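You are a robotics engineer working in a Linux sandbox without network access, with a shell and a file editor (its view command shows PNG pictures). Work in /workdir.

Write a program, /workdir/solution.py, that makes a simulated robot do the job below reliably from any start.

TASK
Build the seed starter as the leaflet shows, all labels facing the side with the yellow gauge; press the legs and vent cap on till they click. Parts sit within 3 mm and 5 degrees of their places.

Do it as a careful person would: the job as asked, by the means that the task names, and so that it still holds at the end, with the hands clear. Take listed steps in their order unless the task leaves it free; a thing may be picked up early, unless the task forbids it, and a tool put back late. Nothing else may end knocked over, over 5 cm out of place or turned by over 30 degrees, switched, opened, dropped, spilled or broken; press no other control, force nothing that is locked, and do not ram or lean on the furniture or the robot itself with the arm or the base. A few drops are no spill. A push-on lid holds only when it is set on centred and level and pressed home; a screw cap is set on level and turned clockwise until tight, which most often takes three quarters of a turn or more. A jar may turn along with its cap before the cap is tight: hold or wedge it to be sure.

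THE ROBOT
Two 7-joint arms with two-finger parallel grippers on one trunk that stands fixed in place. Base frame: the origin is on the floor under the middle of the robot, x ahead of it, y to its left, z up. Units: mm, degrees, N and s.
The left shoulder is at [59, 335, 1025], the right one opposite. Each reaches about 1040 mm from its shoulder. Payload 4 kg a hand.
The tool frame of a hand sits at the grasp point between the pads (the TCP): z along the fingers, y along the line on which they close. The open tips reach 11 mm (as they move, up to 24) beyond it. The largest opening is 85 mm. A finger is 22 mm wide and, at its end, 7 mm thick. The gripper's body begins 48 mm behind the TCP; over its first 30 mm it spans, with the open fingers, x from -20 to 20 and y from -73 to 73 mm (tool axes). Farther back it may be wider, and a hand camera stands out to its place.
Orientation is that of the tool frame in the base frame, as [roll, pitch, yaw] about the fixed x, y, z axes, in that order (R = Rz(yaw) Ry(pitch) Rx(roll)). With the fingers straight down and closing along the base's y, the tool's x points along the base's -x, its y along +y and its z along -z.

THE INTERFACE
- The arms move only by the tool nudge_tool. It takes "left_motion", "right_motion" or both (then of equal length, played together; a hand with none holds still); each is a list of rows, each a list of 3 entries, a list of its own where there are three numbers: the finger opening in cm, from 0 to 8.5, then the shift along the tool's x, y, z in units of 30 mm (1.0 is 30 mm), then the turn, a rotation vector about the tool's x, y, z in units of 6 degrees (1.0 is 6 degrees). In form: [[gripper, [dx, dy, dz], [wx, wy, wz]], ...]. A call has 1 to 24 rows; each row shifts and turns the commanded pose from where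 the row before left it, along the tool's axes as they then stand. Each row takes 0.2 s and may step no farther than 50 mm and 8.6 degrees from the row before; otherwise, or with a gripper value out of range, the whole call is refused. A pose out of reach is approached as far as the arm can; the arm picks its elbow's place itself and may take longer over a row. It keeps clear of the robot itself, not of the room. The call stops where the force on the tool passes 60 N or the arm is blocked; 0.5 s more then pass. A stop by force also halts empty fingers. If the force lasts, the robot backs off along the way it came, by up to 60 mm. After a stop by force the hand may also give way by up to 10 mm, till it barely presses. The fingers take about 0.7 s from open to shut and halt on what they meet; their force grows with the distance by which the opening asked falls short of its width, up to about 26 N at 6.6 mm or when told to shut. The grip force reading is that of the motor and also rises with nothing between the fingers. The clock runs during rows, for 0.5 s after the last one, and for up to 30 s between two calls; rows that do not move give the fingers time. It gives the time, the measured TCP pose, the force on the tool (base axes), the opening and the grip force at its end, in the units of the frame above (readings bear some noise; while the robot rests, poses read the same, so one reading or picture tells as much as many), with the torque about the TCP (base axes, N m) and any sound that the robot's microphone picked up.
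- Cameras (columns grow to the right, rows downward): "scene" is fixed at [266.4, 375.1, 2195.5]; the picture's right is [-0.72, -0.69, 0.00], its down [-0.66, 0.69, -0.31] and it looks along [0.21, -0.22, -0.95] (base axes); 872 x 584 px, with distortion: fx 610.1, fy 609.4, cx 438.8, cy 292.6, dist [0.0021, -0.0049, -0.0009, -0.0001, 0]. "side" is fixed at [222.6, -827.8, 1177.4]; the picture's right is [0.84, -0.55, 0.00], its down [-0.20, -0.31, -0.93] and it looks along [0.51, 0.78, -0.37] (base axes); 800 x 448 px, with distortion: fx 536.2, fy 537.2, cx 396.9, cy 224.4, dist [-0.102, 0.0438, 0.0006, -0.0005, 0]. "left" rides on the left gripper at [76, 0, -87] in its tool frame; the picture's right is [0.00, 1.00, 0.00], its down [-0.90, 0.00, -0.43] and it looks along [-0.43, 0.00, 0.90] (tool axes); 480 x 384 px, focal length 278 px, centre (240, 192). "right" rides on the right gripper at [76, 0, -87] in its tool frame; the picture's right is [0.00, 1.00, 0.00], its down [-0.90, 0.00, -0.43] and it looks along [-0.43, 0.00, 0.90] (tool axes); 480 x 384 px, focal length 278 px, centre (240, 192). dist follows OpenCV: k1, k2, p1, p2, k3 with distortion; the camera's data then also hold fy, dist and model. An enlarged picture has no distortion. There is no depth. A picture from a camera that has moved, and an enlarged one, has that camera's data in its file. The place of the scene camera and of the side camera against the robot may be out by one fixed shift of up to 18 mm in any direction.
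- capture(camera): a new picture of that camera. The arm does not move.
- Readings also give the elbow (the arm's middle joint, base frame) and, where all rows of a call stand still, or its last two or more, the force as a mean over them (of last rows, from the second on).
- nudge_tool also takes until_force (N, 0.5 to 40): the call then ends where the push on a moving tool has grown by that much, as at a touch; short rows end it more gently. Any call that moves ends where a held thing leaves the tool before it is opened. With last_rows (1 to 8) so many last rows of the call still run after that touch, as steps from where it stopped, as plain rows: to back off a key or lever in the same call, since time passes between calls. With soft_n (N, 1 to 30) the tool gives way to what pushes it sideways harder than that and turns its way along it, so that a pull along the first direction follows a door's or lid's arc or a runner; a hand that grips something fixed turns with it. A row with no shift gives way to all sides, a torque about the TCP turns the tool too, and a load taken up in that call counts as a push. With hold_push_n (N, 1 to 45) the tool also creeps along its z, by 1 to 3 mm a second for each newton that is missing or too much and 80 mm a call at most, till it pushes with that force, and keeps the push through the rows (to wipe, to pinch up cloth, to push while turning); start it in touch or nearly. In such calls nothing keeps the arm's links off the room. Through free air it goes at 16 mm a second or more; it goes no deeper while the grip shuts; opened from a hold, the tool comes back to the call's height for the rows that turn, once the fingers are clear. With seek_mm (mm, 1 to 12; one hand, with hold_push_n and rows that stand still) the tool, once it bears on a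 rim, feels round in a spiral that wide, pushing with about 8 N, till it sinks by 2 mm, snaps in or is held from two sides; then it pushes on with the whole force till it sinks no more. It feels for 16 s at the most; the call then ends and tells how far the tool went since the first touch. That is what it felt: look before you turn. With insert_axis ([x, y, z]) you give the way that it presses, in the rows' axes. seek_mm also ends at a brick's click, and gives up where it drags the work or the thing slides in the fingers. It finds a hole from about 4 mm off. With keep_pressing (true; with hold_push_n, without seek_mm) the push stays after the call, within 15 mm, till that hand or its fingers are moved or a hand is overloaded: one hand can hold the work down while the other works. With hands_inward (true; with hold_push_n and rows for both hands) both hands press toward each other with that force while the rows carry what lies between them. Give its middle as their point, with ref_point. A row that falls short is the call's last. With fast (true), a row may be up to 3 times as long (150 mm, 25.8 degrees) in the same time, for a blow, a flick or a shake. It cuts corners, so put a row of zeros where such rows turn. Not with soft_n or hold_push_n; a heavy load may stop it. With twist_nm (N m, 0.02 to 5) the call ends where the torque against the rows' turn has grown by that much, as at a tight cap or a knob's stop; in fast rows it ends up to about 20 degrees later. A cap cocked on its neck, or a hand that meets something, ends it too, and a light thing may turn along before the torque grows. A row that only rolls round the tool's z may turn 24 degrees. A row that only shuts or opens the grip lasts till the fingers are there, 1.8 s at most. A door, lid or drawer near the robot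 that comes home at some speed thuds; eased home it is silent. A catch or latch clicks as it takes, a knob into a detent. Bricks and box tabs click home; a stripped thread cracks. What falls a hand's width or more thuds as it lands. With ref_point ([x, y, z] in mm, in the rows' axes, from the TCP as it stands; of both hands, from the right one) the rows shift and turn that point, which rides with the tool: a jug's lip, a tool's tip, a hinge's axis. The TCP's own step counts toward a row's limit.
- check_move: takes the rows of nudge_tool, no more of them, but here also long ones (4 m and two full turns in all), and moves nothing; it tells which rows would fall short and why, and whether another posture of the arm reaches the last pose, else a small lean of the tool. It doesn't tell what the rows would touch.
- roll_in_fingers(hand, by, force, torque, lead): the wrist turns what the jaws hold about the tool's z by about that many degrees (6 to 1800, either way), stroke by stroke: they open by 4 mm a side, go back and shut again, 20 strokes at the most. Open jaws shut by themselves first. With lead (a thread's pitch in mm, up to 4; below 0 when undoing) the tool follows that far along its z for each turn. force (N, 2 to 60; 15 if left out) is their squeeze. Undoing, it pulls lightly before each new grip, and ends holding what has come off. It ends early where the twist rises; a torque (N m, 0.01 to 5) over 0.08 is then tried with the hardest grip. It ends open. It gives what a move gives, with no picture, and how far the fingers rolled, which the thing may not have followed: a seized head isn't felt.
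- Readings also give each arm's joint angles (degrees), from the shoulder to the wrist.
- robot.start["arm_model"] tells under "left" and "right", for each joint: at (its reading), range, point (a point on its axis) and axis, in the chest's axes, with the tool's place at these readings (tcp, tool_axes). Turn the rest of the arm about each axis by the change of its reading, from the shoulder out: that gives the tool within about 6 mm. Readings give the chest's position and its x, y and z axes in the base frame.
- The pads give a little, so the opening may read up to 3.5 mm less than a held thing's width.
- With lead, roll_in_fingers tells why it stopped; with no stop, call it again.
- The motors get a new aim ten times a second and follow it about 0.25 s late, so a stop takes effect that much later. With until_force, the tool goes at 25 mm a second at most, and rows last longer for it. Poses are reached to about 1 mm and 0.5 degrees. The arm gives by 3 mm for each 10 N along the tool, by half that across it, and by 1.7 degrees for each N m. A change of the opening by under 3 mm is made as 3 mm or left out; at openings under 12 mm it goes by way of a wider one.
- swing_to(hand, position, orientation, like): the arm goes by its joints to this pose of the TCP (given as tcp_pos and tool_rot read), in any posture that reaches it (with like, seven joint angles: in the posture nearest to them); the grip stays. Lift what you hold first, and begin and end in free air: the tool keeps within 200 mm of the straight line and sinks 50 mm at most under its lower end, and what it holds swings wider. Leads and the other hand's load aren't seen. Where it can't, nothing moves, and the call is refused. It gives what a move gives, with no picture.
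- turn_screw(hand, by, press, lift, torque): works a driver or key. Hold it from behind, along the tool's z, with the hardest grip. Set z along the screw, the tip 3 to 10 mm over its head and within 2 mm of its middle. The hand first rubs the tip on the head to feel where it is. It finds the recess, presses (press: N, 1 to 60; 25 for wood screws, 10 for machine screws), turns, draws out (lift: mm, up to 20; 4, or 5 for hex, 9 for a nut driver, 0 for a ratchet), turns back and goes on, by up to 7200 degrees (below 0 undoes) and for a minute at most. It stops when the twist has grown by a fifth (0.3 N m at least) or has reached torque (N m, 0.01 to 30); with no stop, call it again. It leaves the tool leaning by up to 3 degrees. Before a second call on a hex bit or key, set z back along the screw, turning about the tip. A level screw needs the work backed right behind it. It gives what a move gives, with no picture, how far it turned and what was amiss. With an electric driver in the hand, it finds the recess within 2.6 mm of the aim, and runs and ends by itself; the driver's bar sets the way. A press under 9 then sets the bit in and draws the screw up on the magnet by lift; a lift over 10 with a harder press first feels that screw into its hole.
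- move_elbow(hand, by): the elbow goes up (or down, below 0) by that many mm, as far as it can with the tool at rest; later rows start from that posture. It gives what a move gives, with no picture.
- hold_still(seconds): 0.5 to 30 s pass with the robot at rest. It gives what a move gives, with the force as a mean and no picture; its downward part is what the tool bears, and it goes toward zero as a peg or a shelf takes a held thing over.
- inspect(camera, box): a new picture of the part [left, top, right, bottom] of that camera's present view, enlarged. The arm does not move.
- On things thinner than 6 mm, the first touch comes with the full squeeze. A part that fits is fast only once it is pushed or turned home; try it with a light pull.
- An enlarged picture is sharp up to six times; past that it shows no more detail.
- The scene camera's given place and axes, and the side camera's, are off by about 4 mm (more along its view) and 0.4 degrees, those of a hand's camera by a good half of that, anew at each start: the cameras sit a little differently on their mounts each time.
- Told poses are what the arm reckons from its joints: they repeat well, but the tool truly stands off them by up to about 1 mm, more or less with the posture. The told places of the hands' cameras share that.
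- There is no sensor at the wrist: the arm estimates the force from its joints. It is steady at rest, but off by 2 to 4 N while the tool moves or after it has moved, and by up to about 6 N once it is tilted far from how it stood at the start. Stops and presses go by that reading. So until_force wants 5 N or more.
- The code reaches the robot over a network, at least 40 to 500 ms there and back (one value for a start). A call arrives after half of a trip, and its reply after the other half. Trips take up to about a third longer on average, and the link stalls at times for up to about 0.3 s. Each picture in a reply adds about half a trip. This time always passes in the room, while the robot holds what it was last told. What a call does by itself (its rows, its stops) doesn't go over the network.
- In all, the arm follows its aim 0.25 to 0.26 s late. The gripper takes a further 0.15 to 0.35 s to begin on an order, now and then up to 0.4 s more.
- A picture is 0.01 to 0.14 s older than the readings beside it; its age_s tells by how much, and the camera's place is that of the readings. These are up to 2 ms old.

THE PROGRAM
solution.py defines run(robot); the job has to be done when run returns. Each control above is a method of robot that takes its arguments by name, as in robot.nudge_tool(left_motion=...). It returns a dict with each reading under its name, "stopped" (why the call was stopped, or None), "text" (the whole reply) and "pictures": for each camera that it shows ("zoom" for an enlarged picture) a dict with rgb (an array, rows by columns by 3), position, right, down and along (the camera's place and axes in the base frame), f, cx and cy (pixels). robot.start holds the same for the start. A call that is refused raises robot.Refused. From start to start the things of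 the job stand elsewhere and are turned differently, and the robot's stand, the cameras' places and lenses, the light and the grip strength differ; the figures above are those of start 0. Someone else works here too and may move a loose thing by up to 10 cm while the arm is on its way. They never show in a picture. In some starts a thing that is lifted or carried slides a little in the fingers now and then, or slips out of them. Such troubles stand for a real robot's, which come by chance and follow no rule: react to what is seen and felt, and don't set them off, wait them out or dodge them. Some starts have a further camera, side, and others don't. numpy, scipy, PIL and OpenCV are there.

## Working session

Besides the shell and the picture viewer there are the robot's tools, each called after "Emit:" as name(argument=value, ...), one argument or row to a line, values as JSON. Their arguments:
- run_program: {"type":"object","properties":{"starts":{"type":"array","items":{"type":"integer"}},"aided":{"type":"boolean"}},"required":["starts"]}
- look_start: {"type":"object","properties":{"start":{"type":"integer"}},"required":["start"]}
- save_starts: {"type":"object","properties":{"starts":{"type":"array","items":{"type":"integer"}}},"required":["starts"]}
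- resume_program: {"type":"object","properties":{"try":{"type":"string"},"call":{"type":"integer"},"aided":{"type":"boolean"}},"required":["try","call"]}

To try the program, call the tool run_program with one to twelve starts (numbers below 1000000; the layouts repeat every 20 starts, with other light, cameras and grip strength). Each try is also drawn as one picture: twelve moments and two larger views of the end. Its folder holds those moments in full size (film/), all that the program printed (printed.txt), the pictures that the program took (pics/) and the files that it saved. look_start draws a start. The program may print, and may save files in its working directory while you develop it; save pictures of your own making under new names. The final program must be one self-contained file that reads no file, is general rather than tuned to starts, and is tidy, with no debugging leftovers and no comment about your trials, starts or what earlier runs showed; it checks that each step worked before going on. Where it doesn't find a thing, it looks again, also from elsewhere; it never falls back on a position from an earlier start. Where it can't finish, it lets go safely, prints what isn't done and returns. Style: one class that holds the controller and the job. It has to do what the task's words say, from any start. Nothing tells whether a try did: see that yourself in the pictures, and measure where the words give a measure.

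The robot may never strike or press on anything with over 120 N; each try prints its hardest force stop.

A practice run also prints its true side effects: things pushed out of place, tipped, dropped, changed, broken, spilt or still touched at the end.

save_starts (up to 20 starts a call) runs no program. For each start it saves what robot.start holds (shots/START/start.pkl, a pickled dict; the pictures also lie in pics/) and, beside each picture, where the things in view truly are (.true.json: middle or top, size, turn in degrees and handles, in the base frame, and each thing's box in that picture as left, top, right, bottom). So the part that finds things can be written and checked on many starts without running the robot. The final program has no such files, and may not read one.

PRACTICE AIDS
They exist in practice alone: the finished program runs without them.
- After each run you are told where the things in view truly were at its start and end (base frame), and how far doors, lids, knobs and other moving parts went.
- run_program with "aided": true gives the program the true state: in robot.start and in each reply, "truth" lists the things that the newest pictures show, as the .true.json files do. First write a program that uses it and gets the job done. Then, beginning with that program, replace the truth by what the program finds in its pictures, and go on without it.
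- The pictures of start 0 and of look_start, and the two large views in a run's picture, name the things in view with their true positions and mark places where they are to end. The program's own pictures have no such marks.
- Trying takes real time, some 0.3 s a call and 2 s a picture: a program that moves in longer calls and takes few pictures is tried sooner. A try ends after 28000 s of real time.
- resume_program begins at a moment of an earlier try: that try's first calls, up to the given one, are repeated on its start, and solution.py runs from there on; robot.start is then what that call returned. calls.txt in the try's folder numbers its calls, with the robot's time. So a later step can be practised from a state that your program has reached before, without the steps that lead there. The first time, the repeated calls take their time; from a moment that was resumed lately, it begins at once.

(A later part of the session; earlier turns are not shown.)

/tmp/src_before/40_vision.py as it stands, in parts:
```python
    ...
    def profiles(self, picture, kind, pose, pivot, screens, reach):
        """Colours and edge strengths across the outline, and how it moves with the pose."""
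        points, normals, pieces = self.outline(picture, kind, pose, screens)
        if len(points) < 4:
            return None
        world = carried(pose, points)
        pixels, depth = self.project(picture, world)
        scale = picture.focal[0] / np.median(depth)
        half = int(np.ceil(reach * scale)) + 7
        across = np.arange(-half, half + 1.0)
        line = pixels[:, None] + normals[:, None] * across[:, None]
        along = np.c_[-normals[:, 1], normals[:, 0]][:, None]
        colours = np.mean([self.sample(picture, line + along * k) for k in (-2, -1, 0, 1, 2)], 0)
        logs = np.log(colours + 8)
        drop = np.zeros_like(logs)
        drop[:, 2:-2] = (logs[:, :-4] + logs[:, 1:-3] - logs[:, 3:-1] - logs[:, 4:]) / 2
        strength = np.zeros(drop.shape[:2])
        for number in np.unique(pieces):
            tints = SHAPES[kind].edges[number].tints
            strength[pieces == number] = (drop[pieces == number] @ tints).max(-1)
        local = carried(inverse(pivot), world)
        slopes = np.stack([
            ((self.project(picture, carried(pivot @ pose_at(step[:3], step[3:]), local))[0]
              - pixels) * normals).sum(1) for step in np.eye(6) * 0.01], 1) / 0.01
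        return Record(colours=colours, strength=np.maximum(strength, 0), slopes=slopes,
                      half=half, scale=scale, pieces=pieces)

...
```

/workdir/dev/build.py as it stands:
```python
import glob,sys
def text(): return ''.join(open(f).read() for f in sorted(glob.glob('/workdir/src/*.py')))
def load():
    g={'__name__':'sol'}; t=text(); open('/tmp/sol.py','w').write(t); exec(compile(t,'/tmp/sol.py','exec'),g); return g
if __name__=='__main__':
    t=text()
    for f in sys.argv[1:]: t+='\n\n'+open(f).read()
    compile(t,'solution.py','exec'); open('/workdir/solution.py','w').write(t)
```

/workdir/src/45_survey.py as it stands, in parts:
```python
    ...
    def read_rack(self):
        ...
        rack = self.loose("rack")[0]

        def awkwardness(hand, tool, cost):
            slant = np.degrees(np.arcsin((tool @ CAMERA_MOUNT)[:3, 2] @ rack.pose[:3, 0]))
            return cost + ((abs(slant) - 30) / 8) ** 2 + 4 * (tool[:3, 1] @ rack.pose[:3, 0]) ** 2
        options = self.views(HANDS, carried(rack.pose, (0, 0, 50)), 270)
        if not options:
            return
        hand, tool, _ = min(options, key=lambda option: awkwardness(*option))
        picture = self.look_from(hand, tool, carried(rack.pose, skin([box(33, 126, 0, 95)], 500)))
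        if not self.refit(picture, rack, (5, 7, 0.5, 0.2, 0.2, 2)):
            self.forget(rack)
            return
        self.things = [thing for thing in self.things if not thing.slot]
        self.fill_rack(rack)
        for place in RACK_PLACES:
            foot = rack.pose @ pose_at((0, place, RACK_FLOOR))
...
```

```bash
cd /workdir && cat src/60_skills.py
```

```text
    # ------------------------------------------------------------------------- looking closely

    def viewpoint(self, hand, tool, thing):
        """A clear pose over a tool pose from which the hand's camera sees most of a thing."""
        load = self.load[hand]
        options = []
        for rise, ahead, aside in product((0, 30, 60), (0, -35, 35, -70), (0, -35, 35)):
            shift = carried(upright((0, 0, 0), self.heading(hand, tool)), (ahead, aside, 0))
            pose = self.within_reach(hand, raised(self.aloft(hand, shifted(tool, shift)), rise))
            if load:
                load.thing.pose = pose @ load.hold
            view = self.view_from(hand, pose, load.width if load else 85)
            points = carried(thing.pose, SHAPES[thing.kind].points)
            seen = self.in_sight(view, points[::2], self.screens(thing)).mean()
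            options.append((np.hypot(ahead, aside) / 600 + pose[2, 3] / (300 if load else 1000)
                            - seen + min(self.strain(hand, pose), 20) / 40, len(options), pose))
        return min(options)[2]

    def refit(self, picture, thing, *spreads, pivot=None):
        """Corrects a thing's pose by a picture, by a wider spread only if that fits far better.

        Returns the score of the fit, or 0 if none convinces.
        """
        guess, least, best = thing.pose, CONVINCING.get(thing.kind, 0.55), 0
        for spread in spreads:
            pose, score = self.fit([picture], thing.kind, guess, spread, pivot,
                                   self.screens(thing))
            if score > least:
                thing.pose, least, best = pose, score - 0.04, score
            least += 0.12
            if least > 0.95:
                break
        return best

    def picture_of(self, hand, thing, margin=12):
        return self.close_up(hand, carried(thing.pose, SHAPES[thing.kind].points), margin)

    def confirm(self, hand, thing):
        """Makes sure of a loose thing's place and of its neighbours' before the hand goes down."""
        picture = self.picture_of(hand, thing, 55)
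        if thing.slot:
            rack = self.loose("rack")[0]
            if not self.refit(picture, rack, (2, 3, 0.5, 0.4, 0.2, 1)):
                self.forget(rack)
                return False
            self.fill_rack(rack)
            return self.fit([picture], thing.kind, thing.pose, spread_of(thing.kind),
                            screens=self.screens(thing))[1] > 0.4
        for other in self.standing():
            if other.loose and other is not thing and not other.exact and self.gap(
                    carried(thing.pose, SHAPES[thing.kind].points), [other]).min() < 60:
                other.exact = self.refit(picture, other, spread_of(other.kind)) > 0
        thing.exact = self.refit(picture, thing, spread_of(thing.kind)) > 0
        if thing.exact and thing.kind == "pot":
            thing.pose = self.along_slot([picture], thing.pose)
        return thing.exact

    def check_load(self, hand):
        """Measures how the load really sits in the fingers, unless they hide it."""
        load, tool = self.load[hand], self.tool(hand)
        thing, pivot = load.thing, tool @ load.pivot
        self.require(self.holds(hand), f"keeping hold of the {thing.kind}")
        thing.pose = guess = tool @ load.hold
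        picture = self.picture_of(hand, thing)
        # A pot shows too little of a slight tilt, and hangs as it was taken.
        tilt = 0.1 if thing.kind == "pot" else 1
        best = self.refit(picture, thing, (1, 0.3, 1, 0.5 * tilt, 1.2 * tilt, 0.7),
                          (2, 0.3, 2, 0.5 * tilt, 4 * tilt, 1), (6, 0.3, 6, 0.5, 12, 2),
                          pivot=pivot)
        # After a poor fit it may have slid and swung far; a label seen edge-on would not tell.
        if best < 0.8 and load.width > 5:
            for sink, swing in product((0, 10), range(-24, 25, 8)):
                slid = pivot @ pose_at((0, 0, -sink), (0, swing, 0))
                pose, score = self.fit([picture], thing.kind, slid @ inverse(pivot) @ guess,
                                       (3, 0.3, 4, 0.5, 4, 1), slid, self.screens(thing))
                if score > max(best, 0.93):
                    thing.pose, best = pose, score
        load.hold = inverse(tool) @ thing.pose

    # ------------------------------------------------------------------------- handling things

    def holds(self, hand):
        load = self.load[hand]
        return bool(load) and max(load.width - 5, 1) < self.opening(hand) < load.width + 4

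    def take_hold(self, hand, thing, hold):
        """Shuts the fingers on a thing; they centre it between them."""
        before = self.grip[hand]
        self.set_grip(hand, 0)
        slip = (inverse(self.tool(hand)) @ thing.pose @ hold.tool)[:3, 3] * (1, 0, 1)
        place = pose_at(slip) @ inverse(hold.tool)
        self.load[hand] = Record(thing=thing, hold=place, pivot=place @ hold.pivot,
                                 width=hold.width, origin=thing.pose, slot=thing.slot)
        if not self.holds(hand):
            self.load[hand] = None
            self.set_grip(hand, before)
        self.require(self.load[hand], f"gripping the {thing.kind}")
        thing.slot, thing.stray, self.tried = None, False, []

    def let_go(self, hand, play=6):
        load = self.load[hand]
        self.set_grip(hand, max(load.width + play, 12))
        load.thing.pose = self.tool(hand) @ load.hold
        self.load[hand] = None

    def rise(self, hand):
        self.aim[hand] = self.tool(hand)
        return self.glide(hand, self.aloft(hand, self.aim[hand]), pace=30)

    def pick(self, thing, plan, seat):
        """Lifts a thing after a close look at it; returns the plan as that look leaves it."""
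        if not thing.stray:
            self.give_way(plan.hand)
            self.open_wide(plan.hand)
            self.travel(plan.hand, self.viewpoint(plan.hand, thing.pose @ plan.grasp.tool, thing))
            self.require(self.confirm(plan.hand, thing), f"finding the {thing.kind} at its place")
            plan, _ = self.route([thing], seat)
            self.require(plan, f"finding a grasp on the {thing.kind}")
        roll = wrapped(2 * azimuth(thing.pose[2, :3])) / 2
        if plan.grasp.flat and abs(roll) < 12:
            # Both tips have to bear on the table, and so slight a roll is an error of sight.
            thing.pose = thing.pose @ upright((0, 0, 0), roll)
        hand, tool = plan.hand, thing.pose @ plan.grasp.tool
        up = unit(UP - tool[2, 1] * tool[:3, 1])
        top = carried(thing.pose, SHAPES[thing.kind].points)[:, 2].max()
        tips = carried(tool, hand_points(round(plan.grasp.width))[0])[:, 2].min()
        above = shifted(tool, up * (max(top - tips, 0) + 12) / up[2])
        self.give_way(hand)
        self.tried.append(tool)
        self.require(self.travel(hand, self.aloft(hand, above)), f"reaching the {thing.kind}")
        self.set_grip(hand, max(plan.grasp.width + plan.play, 12))
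        # Under the deck the finger tips may land on one of its slats.
        spare = 9 if thing.kind == "deck" else 3
        clear = self.glide(hand, above, pace=30) and self.feel_down(
            hand, shifted(tool, up * 2 * plan.grasp.flat), 2 if plan.grasp.flat else 4, up) < spare
        self.require(clear, f"getting the fingers round the {thing.kind}")
        if plan.grasp.flat:
            self.feel_down(hand, shifted(tool, -7 * up), 0.6, up)
            self.follow(hand, [shifted(self.tool(hand), -3 * up)])
        self.take_hold(hand, thing, plan.grasp)
        self.require(self.rise(hand) and self.holds(hand), f"lifting the {thing.kind}")
        return plan

    def hand_over(self, giver, plan):
        """Holds a slender thing out over the tray, top up, for the other hand to take."""
        taker, load = plan.hand, self.load[giver]
        thing = load.thing
        point = np.minimum(self.tray.pose[:3, 3], (640, np.inf, np.inf))
        lean = np.sign(load.hold[0, 2]) * (45 + plan.grasp.lean / 2)
        tool = self.above_all(giver, tool_pose(point, -90 * HANDS[giver] * np.sign(lean), lean))
        self.require(self.carry(giver, tool), f"carrying the {thing.kind}")
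        self.check_load(giver)
        towards = azimuth(-load.hold[2, :3])
        spin = towards if thing.kind == "leg" else 180 * round(towards / 180)
        load.hold = load.hold @ upright((0, 0, 0), spin)
        thing.pose = self.tool(giver) @ load.hold
        goal = thing.pose @ plan.grasp.tool
        self.grip[taker] = 40.0
        self.require(self.travel(taker, goal @ pose_at((0, 0, -60))) and self.glide(
            taker, goal, pace=12) and self.holds(giver), f"reaching for the {thing.kind}")
        self.take_hold(taker, thing, plan.grasp)
        self.let_go(giver, 16)
        self.glide(giver, tool @ pose_at((0, 0, -80)), pace=25)
        self.park(giver)

    @staticmethod
    def settle(thing, step):
        """Notes a seated thing's place and turn as seen, but upright and at its seat's height."""
        top = carried(thing.pose, (0, 0, SHAPES[thing.kind].height))
        turn = turn_of(inverse(step.seat) @ thing.pose)[2] if SHAPES[thing.kind].turns else 0
        thing.pose = upright((*top[:2], step.seat[2, 3]),
                             azimuth(step.seat[:3, 0]) + wrapped(2 * turn) / 2)

    @staticmethod
    def seat_of(step):
        """Where a step's part belongs, given where the parts under it were last seen."""
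        moves = [base.thing.pose @ inverse(base.seat) for base in step.bases]
        return np.mean(moves, 0) @ step.seat if moves else step.seat

    def sight_bases(self, hand, step):
        """Looks at what a part is to stand on, with the hand that is to set it there."""
        points = np.vstack([carried(base.thing.pose, SHAPES[base.kind].points)
                            for base in step.bases])
        picture = self.close_up(hand, points, 7)
        moves, unseen = [], []
        for base in step.bases:
            before = base.thing.pose
            if step.kind == "dome":
                # Through the dome the deck is best told by the white pins of its legs.
                pose, score = self.fit([picture], "pins", before, (2, 2, 0.3, 0.2, 0.2, 0.7))
                base.thing.pose = pose if score > 0.55 else before
            else:
                self.refit(picture, base.thing, (1.5, 1.5, 0.3, 0.2, 0.2, 0.5))
            if base.thing.pose is before:
                unseen.append(base.thing)
            else:
                self.settle(base.thing, base)
                moves.append((base.thing.pose - before)[:3, 3])
        for thing in unseen if moves else ():
            thing.pose = shifted(thing.pose, np.mean(moves, 0))

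    @staticmethod
    def corner_first(seat, goal, side):
        """The dome's way into the deck's rim: a corner, then the near edge, then all the rest."""
        corner = seat @ pose_at((-75, 116 * side, 0))
        # How far the corner is drawn in along x and y, and how far the dome is tipped towards it.
        stages = [(4.5, 6, 3, 4.5), (4.5, -2, 3, 4.5), (4.5, -2, 0, 4.5), (4.5, 0, 0, 4.5),
                  (-3.5, 0, 0, 4.5), (-3.5, 0, 0, 0), (0, 0, 0, 0)]
        return [corner @ pose_at((x, -side * y, 1), (-side * roll, -pitch, 0))
                @ inverse(corner) @ goal for pair in zip(stages, stages[1:])
                for x, y, roll, pitch in np.linspace(*pair, 6)]

    def lower_load(self, hand, step, spin, drop=0.0):
        """Brings the load down on a seat, aiming anew each time that it catches on something."""
        load, kind = self.load[hand], step.kind
        entry = ENTRY[kind] - drop if step.bases or load.slot else 5
        wide, side = 7 if kind in LABEL_ORDER else 1.5, HANDS[hand]
        for nudge in ((0, 0), (0, 0), (0, wide), (0, -wide), (1.5, 0), (-1.5, 0)):
            goal = self.seat_of(step) @ spin @ inverse(load.hold)
            view = (self.viewpoint(hand, goal, step.bases[0].thing) if len(step.bases) == 1
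                    else self.aloft(hand, goal))
            self.require(self.carry(hand, view), f"carrying the {kind}")
            self.check_load(hand)
            if step.bases:
                self.sight_bases(hand, step)
            seat = shifted(self.seat_of(step), (*nudge, drop))
            goal = seat @ spin @ inverse(load.hold)
            first, *rest = (self.corner_first(seat, goal, side) if kind == "dome" and step.bases
                            else [goal])
            over = self.aloft(hand, first)
            lead = self.way(hand, self.aim[hand], raised(over, max(
                self.aim[hand][2, 3] - over[2, 3], 0)), 30)
            self.require(self.glide(hand, raised(first, entry + 15), lead=lead, pace=30),
                         f"bringing the {kind} down")
            pace, beyond, short = 2.5 if entry > 20 else 1.2, 0 if drop else 5, np.inf
            if not rest or (self.feel_down(hand, first, pace) < 3.5 and self.follow(hand, rest)):
                short = self.feel_down(hand, raised(goal, -beyond), pace) - beyond
            self.require(self.holds(hand), f"keeping hold of the {kind}")
            if short < SLACK[kind]:
                return
            self.rise(hand)
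            side = -side
        raise RuntimeError(f"fitting the {kind} in")

    def set_down(self, hand, place):
        """Puts the load down in a clear place."""
        thing = self.load[hand].thing
        self.lower_load(hand, Record(kind=thing.kind, seat=place, bases=[]), np.eye(4))
        self.let_go(hand)
        thing.pose = place
        self.rise(hand)

    def press(self, hand):
        """Pushes straight down in stages till there is a click, then eases off."""
        start = self.aim[hand] = self.tool(hand)
        self.sounds = ""
        for _ in range(9):
            stage = (start - self.tool(hand))[:3, 3] * (1, 1, 0) - 3 * UP
            self.follow(hand, [shifted(self.aim[hand], stage * share) for share in (0.5, 1)])
            if self.sounds or self.force(hand)[2] > 33:
                break
        self.follow(hand, [raised(self.tool(hand), -1)])
        return bool(self.sounds)

    def tap(self, thing):
        """Presses home with the finger tips a part that stands on its seat without a click."""
        height, opening = CLICKING[thing.kind]
        plan = self.plan(thing, [grasp((0, 0, height), heading, lean, opening) for lean in LEANS
                                 for heading in range(0, 360, 15)], None)
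        self.require(plan, f"reaching the {thing.kind} to press it")
        hand, tool = plan.hand, thing.pose @ plan.grasp.tool
        self.give_way(hand)
        self.set_grip(hand, opening)
        self.require(self.travel(hand, raised(tool, 22)), f"reaching the {thing.kind} to press it")
        self.feel_down(hand, raised(tool, -6))
        self.press(hand)
        self.rise(hand)
        return hand

    def nearest_seat(self, thing, step):
        return min(self.like_seats(thing, self.seat_of(step)),
                   key=lambda seat: np.linalg.norm(seat - thing.pose))

    def sits(self, thing, step):
        """Whether a thing stands on a step's seat."""
        model, miss = SHAPES[thing.kind], inverse(self.nearest_seat(thing, step)) @ thing.pose
        middle = UP * model.height / 2
        return (np.linalg.norm((carried(miss, middle) - middle)[:2]) < 3.5
                and (carried(miss, model.points) - model.points)[:, 2].max()
                < (3.2 if thing.kind == "dome" else 4.2)
                and np.linalg.norm(turn_of(miss)[:2 + bool(model.turns)]) < 4.5)

    def check_seat(self, hand, thing, step):
        """Looks at a thing that was let go, and ticks its step off if it stands on its seat."""
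        thing.pose = self.nearest_seat(thing, step)
        self.open_wide(hand)
        self.travel(hand, self.viewpoint(hand, self.aim[hand], thing))
        self.require(self.refit(self.picture_of(hand, thing), thing, (1.5, 1.5, 2, 1.5, 1.5, 1.5),
                                (4, 4, 5, 4, 4, 4)), f"seeing the {thing.kind} on its seat")
        if self.sits(thing, step):
            self.tick_off(thing, step)

    def tick_off(self, thing, step):
        self.settle(thing, step)
        thing.loose, step.thing = False, thing

    # --------------------------------------------------------------------------------- the job

    def loose(self, kind):
        return [thing for thing in self.things if thing.kind == kind and thing.loose]

    def unload(self, hand):
        """Sets down what is in a hand, where it came from or where there is room, if it can."""
        load = self.load[hand]
        self.give_way(hand)
        self.rise(hand)
        places = [load.origin] if load.slot or load.thing.kind == "deck" else self.rests(load.thing)
        hold = Record(tool=inverse(load.hold), width=load.width, cost=0)
        plan = places and self.plan(load.thing, [hold], places, [hand], fetch=False)
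        try:
            self.require(plan, "finding room")
            self.set_down(hand, plan.seat)
            load.thing.slot = load.slot
            return True
        except RuntimeError:
            if self.opening(hand) > 1:
                tool = self.tool(hand)
                self.feel_down(hand, raised(tool, self.table - self.lowest(hand, tool)), 3)
            return False

    def recover(self):
        """Gets both hands empty and clear; tells whether a load was set down in a known place."""
        known = False
        for hand in sorted(HANDS, key=lambda hand: bool(self.load[hand])):
            if self.load[hand]:
                self.set_grip(hand, 0)
                known = self.opening(hand) > 1 and self.unload(hand)
            if self.load[hand]:
                self.let_go(hand)
            self.rise(hand)
        return known

    def bring(self, thing, plan, step):
        """Fetches a part and seats it, or sets it where it can be taken better."""
        seat = self.seat_of(step)
        plan = self.pick(thing, plan, seat)
        if plan.aside:
            self.set_down(plan.hand, plan.seat)
            return
        if plan.taker:
            self.hand_over(plan.hand, plan.taker)
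            plan = plan.taker
        hand = plan.hand
        self.lower_load(hand, step, inverse(seat) @ plan.seat, plan.drop)
        clicked = step.kind not in CLICKING or self.press(hand)
        self.let_go(hand)
        self.rise(hand)
        if not clicked:
            thing.pose = self.nearest_seat(thing, step)
            hand = self.tap(thing)
        self.check_seat(hand, thing, step)

    def try_step(self, step):
        """Makes one move towards a step; parts that have strayed go first."""
        self.search(step.kind)
        parts = self.loose(step.kind)
        suspects = parts
        try:
            for thing in parts:
                if thing.stray and self.sits(thing, step):
                    if step.kind in CLICKING:
                        self.check_seat(self.tap(thing), thing, step)
                    else:
                        self.tick_off(thing, step)
                    return
            plan, thing = self.route([each for each in parts if each.stray], self.seat_of(step))
            if not plan:
                plan, thing = self.route(parts, self.seat_of(step))
            self.require(plan, f"finding a {step.kind} that can be taken")
            suspects = [thing]
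            self.bring(thing, plan, step)
        except (RuntimeError, self.robot.Refused):
            for thing in () if self.recover() else suspects:
                self.forget(thing)
            raise

    def persist(self, action, done, tries, trouble):
        """Repeats an action till its end is reached, and raises the last trouble if it is not."""
        for _ in range(tries):
            try:
                action()
            except (RuntimeError, self.robot.Refused) as error:
                trouble = error
            if done():
                return
        raise RuntimeError(trouble)

    def install(self, step):
        self.persist(lambda: self.try_step(step), lambda: step.thing, 12,
                     f"seating the {step.kind}")

    def leaflet(self):
        """The steps in their order, each with its part, its seat and the steps under it."""
        def step(kind, place, level, bases=()):
            return Record(kind=kind, seat=self.tray.pose @ pose_at((*place, level)), bases=bases,
                          thing=None)
        pegs = [step("peg", place, 0) for place in PEG_PLACES]
        for peg in pegs:
            peg.thing = part("peg", peg.seat, loose=False)
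            self.things.append(peg.thing)
        legs = [step("leg", place, TRAY_FLOOR, [peg]) for place, peg in zip(PEG_PLACES, pegs)]
        deck = step("deck", (0, 0), DECK_LEVEL, legs)
        pots = [step("pot", place, TRAY_FLOOR, [deck]) for place in POT_PLACES]
        labels = [step(kind, place, TRAY_FLOOR + SLOT_FLOOR, [pot])
                  for kind, place, pot in zip(2 * LABEL_ORDER, POT_PLACES, pots)]
        dome = step("dome", (0, 0), DECK_LEVEL + DECK_PLATE, [deck])
        cap = step("cap", (0, 0), DECK_LEVEL + DECK_PLATE + CAP_LEVEL, [dome])
        return [*legs, deck, *pots, *labels, dome, cap]

    def prepare(self):
        """Finds the tray and all that lies about it."""
        self.find_tray()
        self.steps = self.leaflet()
        self.survey()
        self.read_rack()
        for kind in dict.fromkeys(step.kind for step in self.steps):
            self.search(kind)
        # The frame of slats that the deck lies on stays behind and takes up as much room as a tray.
        self.shunned = [part("tray", raised(deck.pose, -13)) for deck in self.loose("deck")]

    def build(self):
        """Does the job, or else stops with empty hands and tells what is left."""
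        try:
            self.persist(self.prepare, lambda: self.steps, 3, "finding the tray")
            for step in self.steps:
                if not step.thing:
                    self.install(step)
        except RuntimeError as trouble:
            left = ", ".join(step.kind for step in self.steps if not step.thing) or "any part"
            print(f"Failed in {trouble}. Not in place: {left}.")
        for hand in HANDS:
            self.park(hand)


def run(robot):
    SeedStarterBuilder(robot).build()
```

```bash
cd /workdir && for f in src/*.py; do echo "== $f"; head -2 $f | cat -A | cut -c1-60; echo ...; tail -2 $f | cat -A | cut -c1-60; done; python -m pyflakes --version; python -m pycodestyle --version
```

```text
== src/10_head.py
"""Builds the seed starter of the leaflet: legs, deck, pots,
$
...
$
$
== src/20_parts.py
# ----------------------------------------------------------
$
...
$
$
== src/30_class.py
class SeedStarterBuilder:$
    """The controller of both arms and the job that they do.
...
        self.park(other_hand(hand))$
$
== src/40_vision.py
    # ------------------------------------------------------
$
...
        return found$
$
== src/45_survey.py
    def recognise(self, pictures, kind, spot):$
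        """A thing of this kind at a spot of the table, with
...
                label.pose = rack.pose @ pose_at((0, label.s
$
== src/47_strays.py
$
    # ------------------------------------------------------
...
            if not self.missing(kind):$
                return$
== src/50_plan.py
    # ------------------------------------------------------
$
...
        return min(plans, default=(None, None), key=lambda e
                   + np.linalg.norm((each[1].pose - seat)[:2
== src/60_skills.py
$
    # ------------------------------------------------------
...
def run(robot):$
    SeedStarterBuilder(robot).build()$
python3.13: No module named pyflakes
python3.13: No module named pycodestyle
```

```bash
cd /workdir && python dev/build.py && python - <<'E'
import ast,re,collections
t=open('solution.py').read()
tree=ast.parse(t)
names=collections.Counter(re.findall(r'[A-Za-z_][A-Za-z_0-9]*',t))
for n in ast.walk(tree):
    if isinstance(n,ast.FunctionDef) and names[n.name]<2: print('unused def',n.name)
for n in tree.body:
    if isinstance(n,ast.Assign):
        for x in ast.walk(n.targets[0]):
            if isinstance(x,ast.Name) and names[x.id]<2: print('unused const',x.id)
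# unused locals / args
for f in ast.walk(tree):
    if isinstance(f,ast.FunctionDef):
        st={x.id for x in ast.walk(f) if isinstance(x,ast.Name) and isinstance(x.ctx,ast.Store)}
        ld={x.id for x in ast.walk(f) if isinstance(x,ast.Name) and isinstance(x.ctx,ast.Load)}
        args={a.arg for a in f.args.args}
        u=(st|args)-ld-{'_','self'}
        if u: print(f.name,u)
attrs=collections.Counter(x.attr for x in ast.walk(tree) if isinstance(x,ast.Attribute) and isinstance(x.ctx,ast.Load))
for x in ast.walk(tree):
    if isinstance(x,ast.Attribute) and isinstance(x.ctx,ast.Store) and not attrs[x.attr]: print('attr never read',x.attr)
    if isinstance(x,ast.Call) and getattr(x.func,'id','')=='Record':
        for k in x.keywords:
            if k.arg and not attrs[k.arg]: print('field never read',k.arg)
print(len(t.splitlines()))
E
grep -n "open(\|print(\|truth\|import " solution.py
```

```text
unused def __init__
is_green {'light', 'blue'}
awkwardness {'hand'}
field never read pieces
field never read original
2106
7:from functools import lru_cache
8:from itertools import product
9:from types import SimpleNamespace as Record
11:import cv2
12:import numpy as np
13:from scipy.optimize import least_squares
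14:from scipy.spatial import ConvexHull
15:from scipy.spatial.transform import Rotation
2100:            print(f"Failed in {trouble}. Not in place: {left}.")
```

```bash
cd /workdir && python - <<'E'
import re
def sub(f,a,b):
    t=open(f).read(); assert t.count(a)==1,(f,a,t.count(a)); open(f,'w').write(t.replace(a,b))
sub('src/40_vision.py',"half=half, scale=scale, pieces=pieces)","half=half, scale=scale)")
sub('src/45_survey.py',"def awkwardness(hand, tool, cost):","def awkwardness(tool, cost):")
sub('src/45_survey.py',"key=lambda option: awkwardness(*option))","key=lambda option: awkwardness(*option[1:]))")
t=open('src/47_strays.py').read(); open('src/47_strays.py','w').write(t.lstrip('\n')+'\n')
E
grep -n "\.pieces" src/*.py dev/hook.py; python dev/build.py && python - <<'E'
import re
t=open('/workdir/solution.py').read()
L=t.splitlines()
print(max(map(len,L)), len(L))
for i,l in enumerate(L):
    if l.lstrip().startswith('# ---'): print(i+1, repr(L[i-2][:30]), repr(L[i-1]), l.strip()[-40:], repr(L[i+1]))
print(re.findall(r'\n\n\n    ',t), [l for l in L if l!=l.rstrip()])
E
cp solution.py dev/solution_final1.py
```

```text
100 2106
17 'from scipy.spatial.transform i' '' ------------------------------- geometry ''
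131 '' '' -------------------------------- the kit ''
346 '}' '' ------------------------------ the robot ''
449 '            raise RuntimeError' '' ------------------------------- the arms ''
661 '        self.park(other_hand(h' '' ------------------------------- pictures ''
732 '        return seen' '' ---------------- fitting models to edges ''
864 '        return np.take_along_a' '' ------------------- finding loose things ''
1183 '                label.pose = r' '' ---------- finding parts in any position ''
1399 '                return' '' ------------------------ choosing grasps ''
1661 '                   + np.linalg' '' ------------------------ looking closely ''
1740 '        load.hold = inverse(to' '' ------------------------ handling things ''
1967 '        thing.loose, step.thin' '' -------------------------------- the job ''
[] []
```

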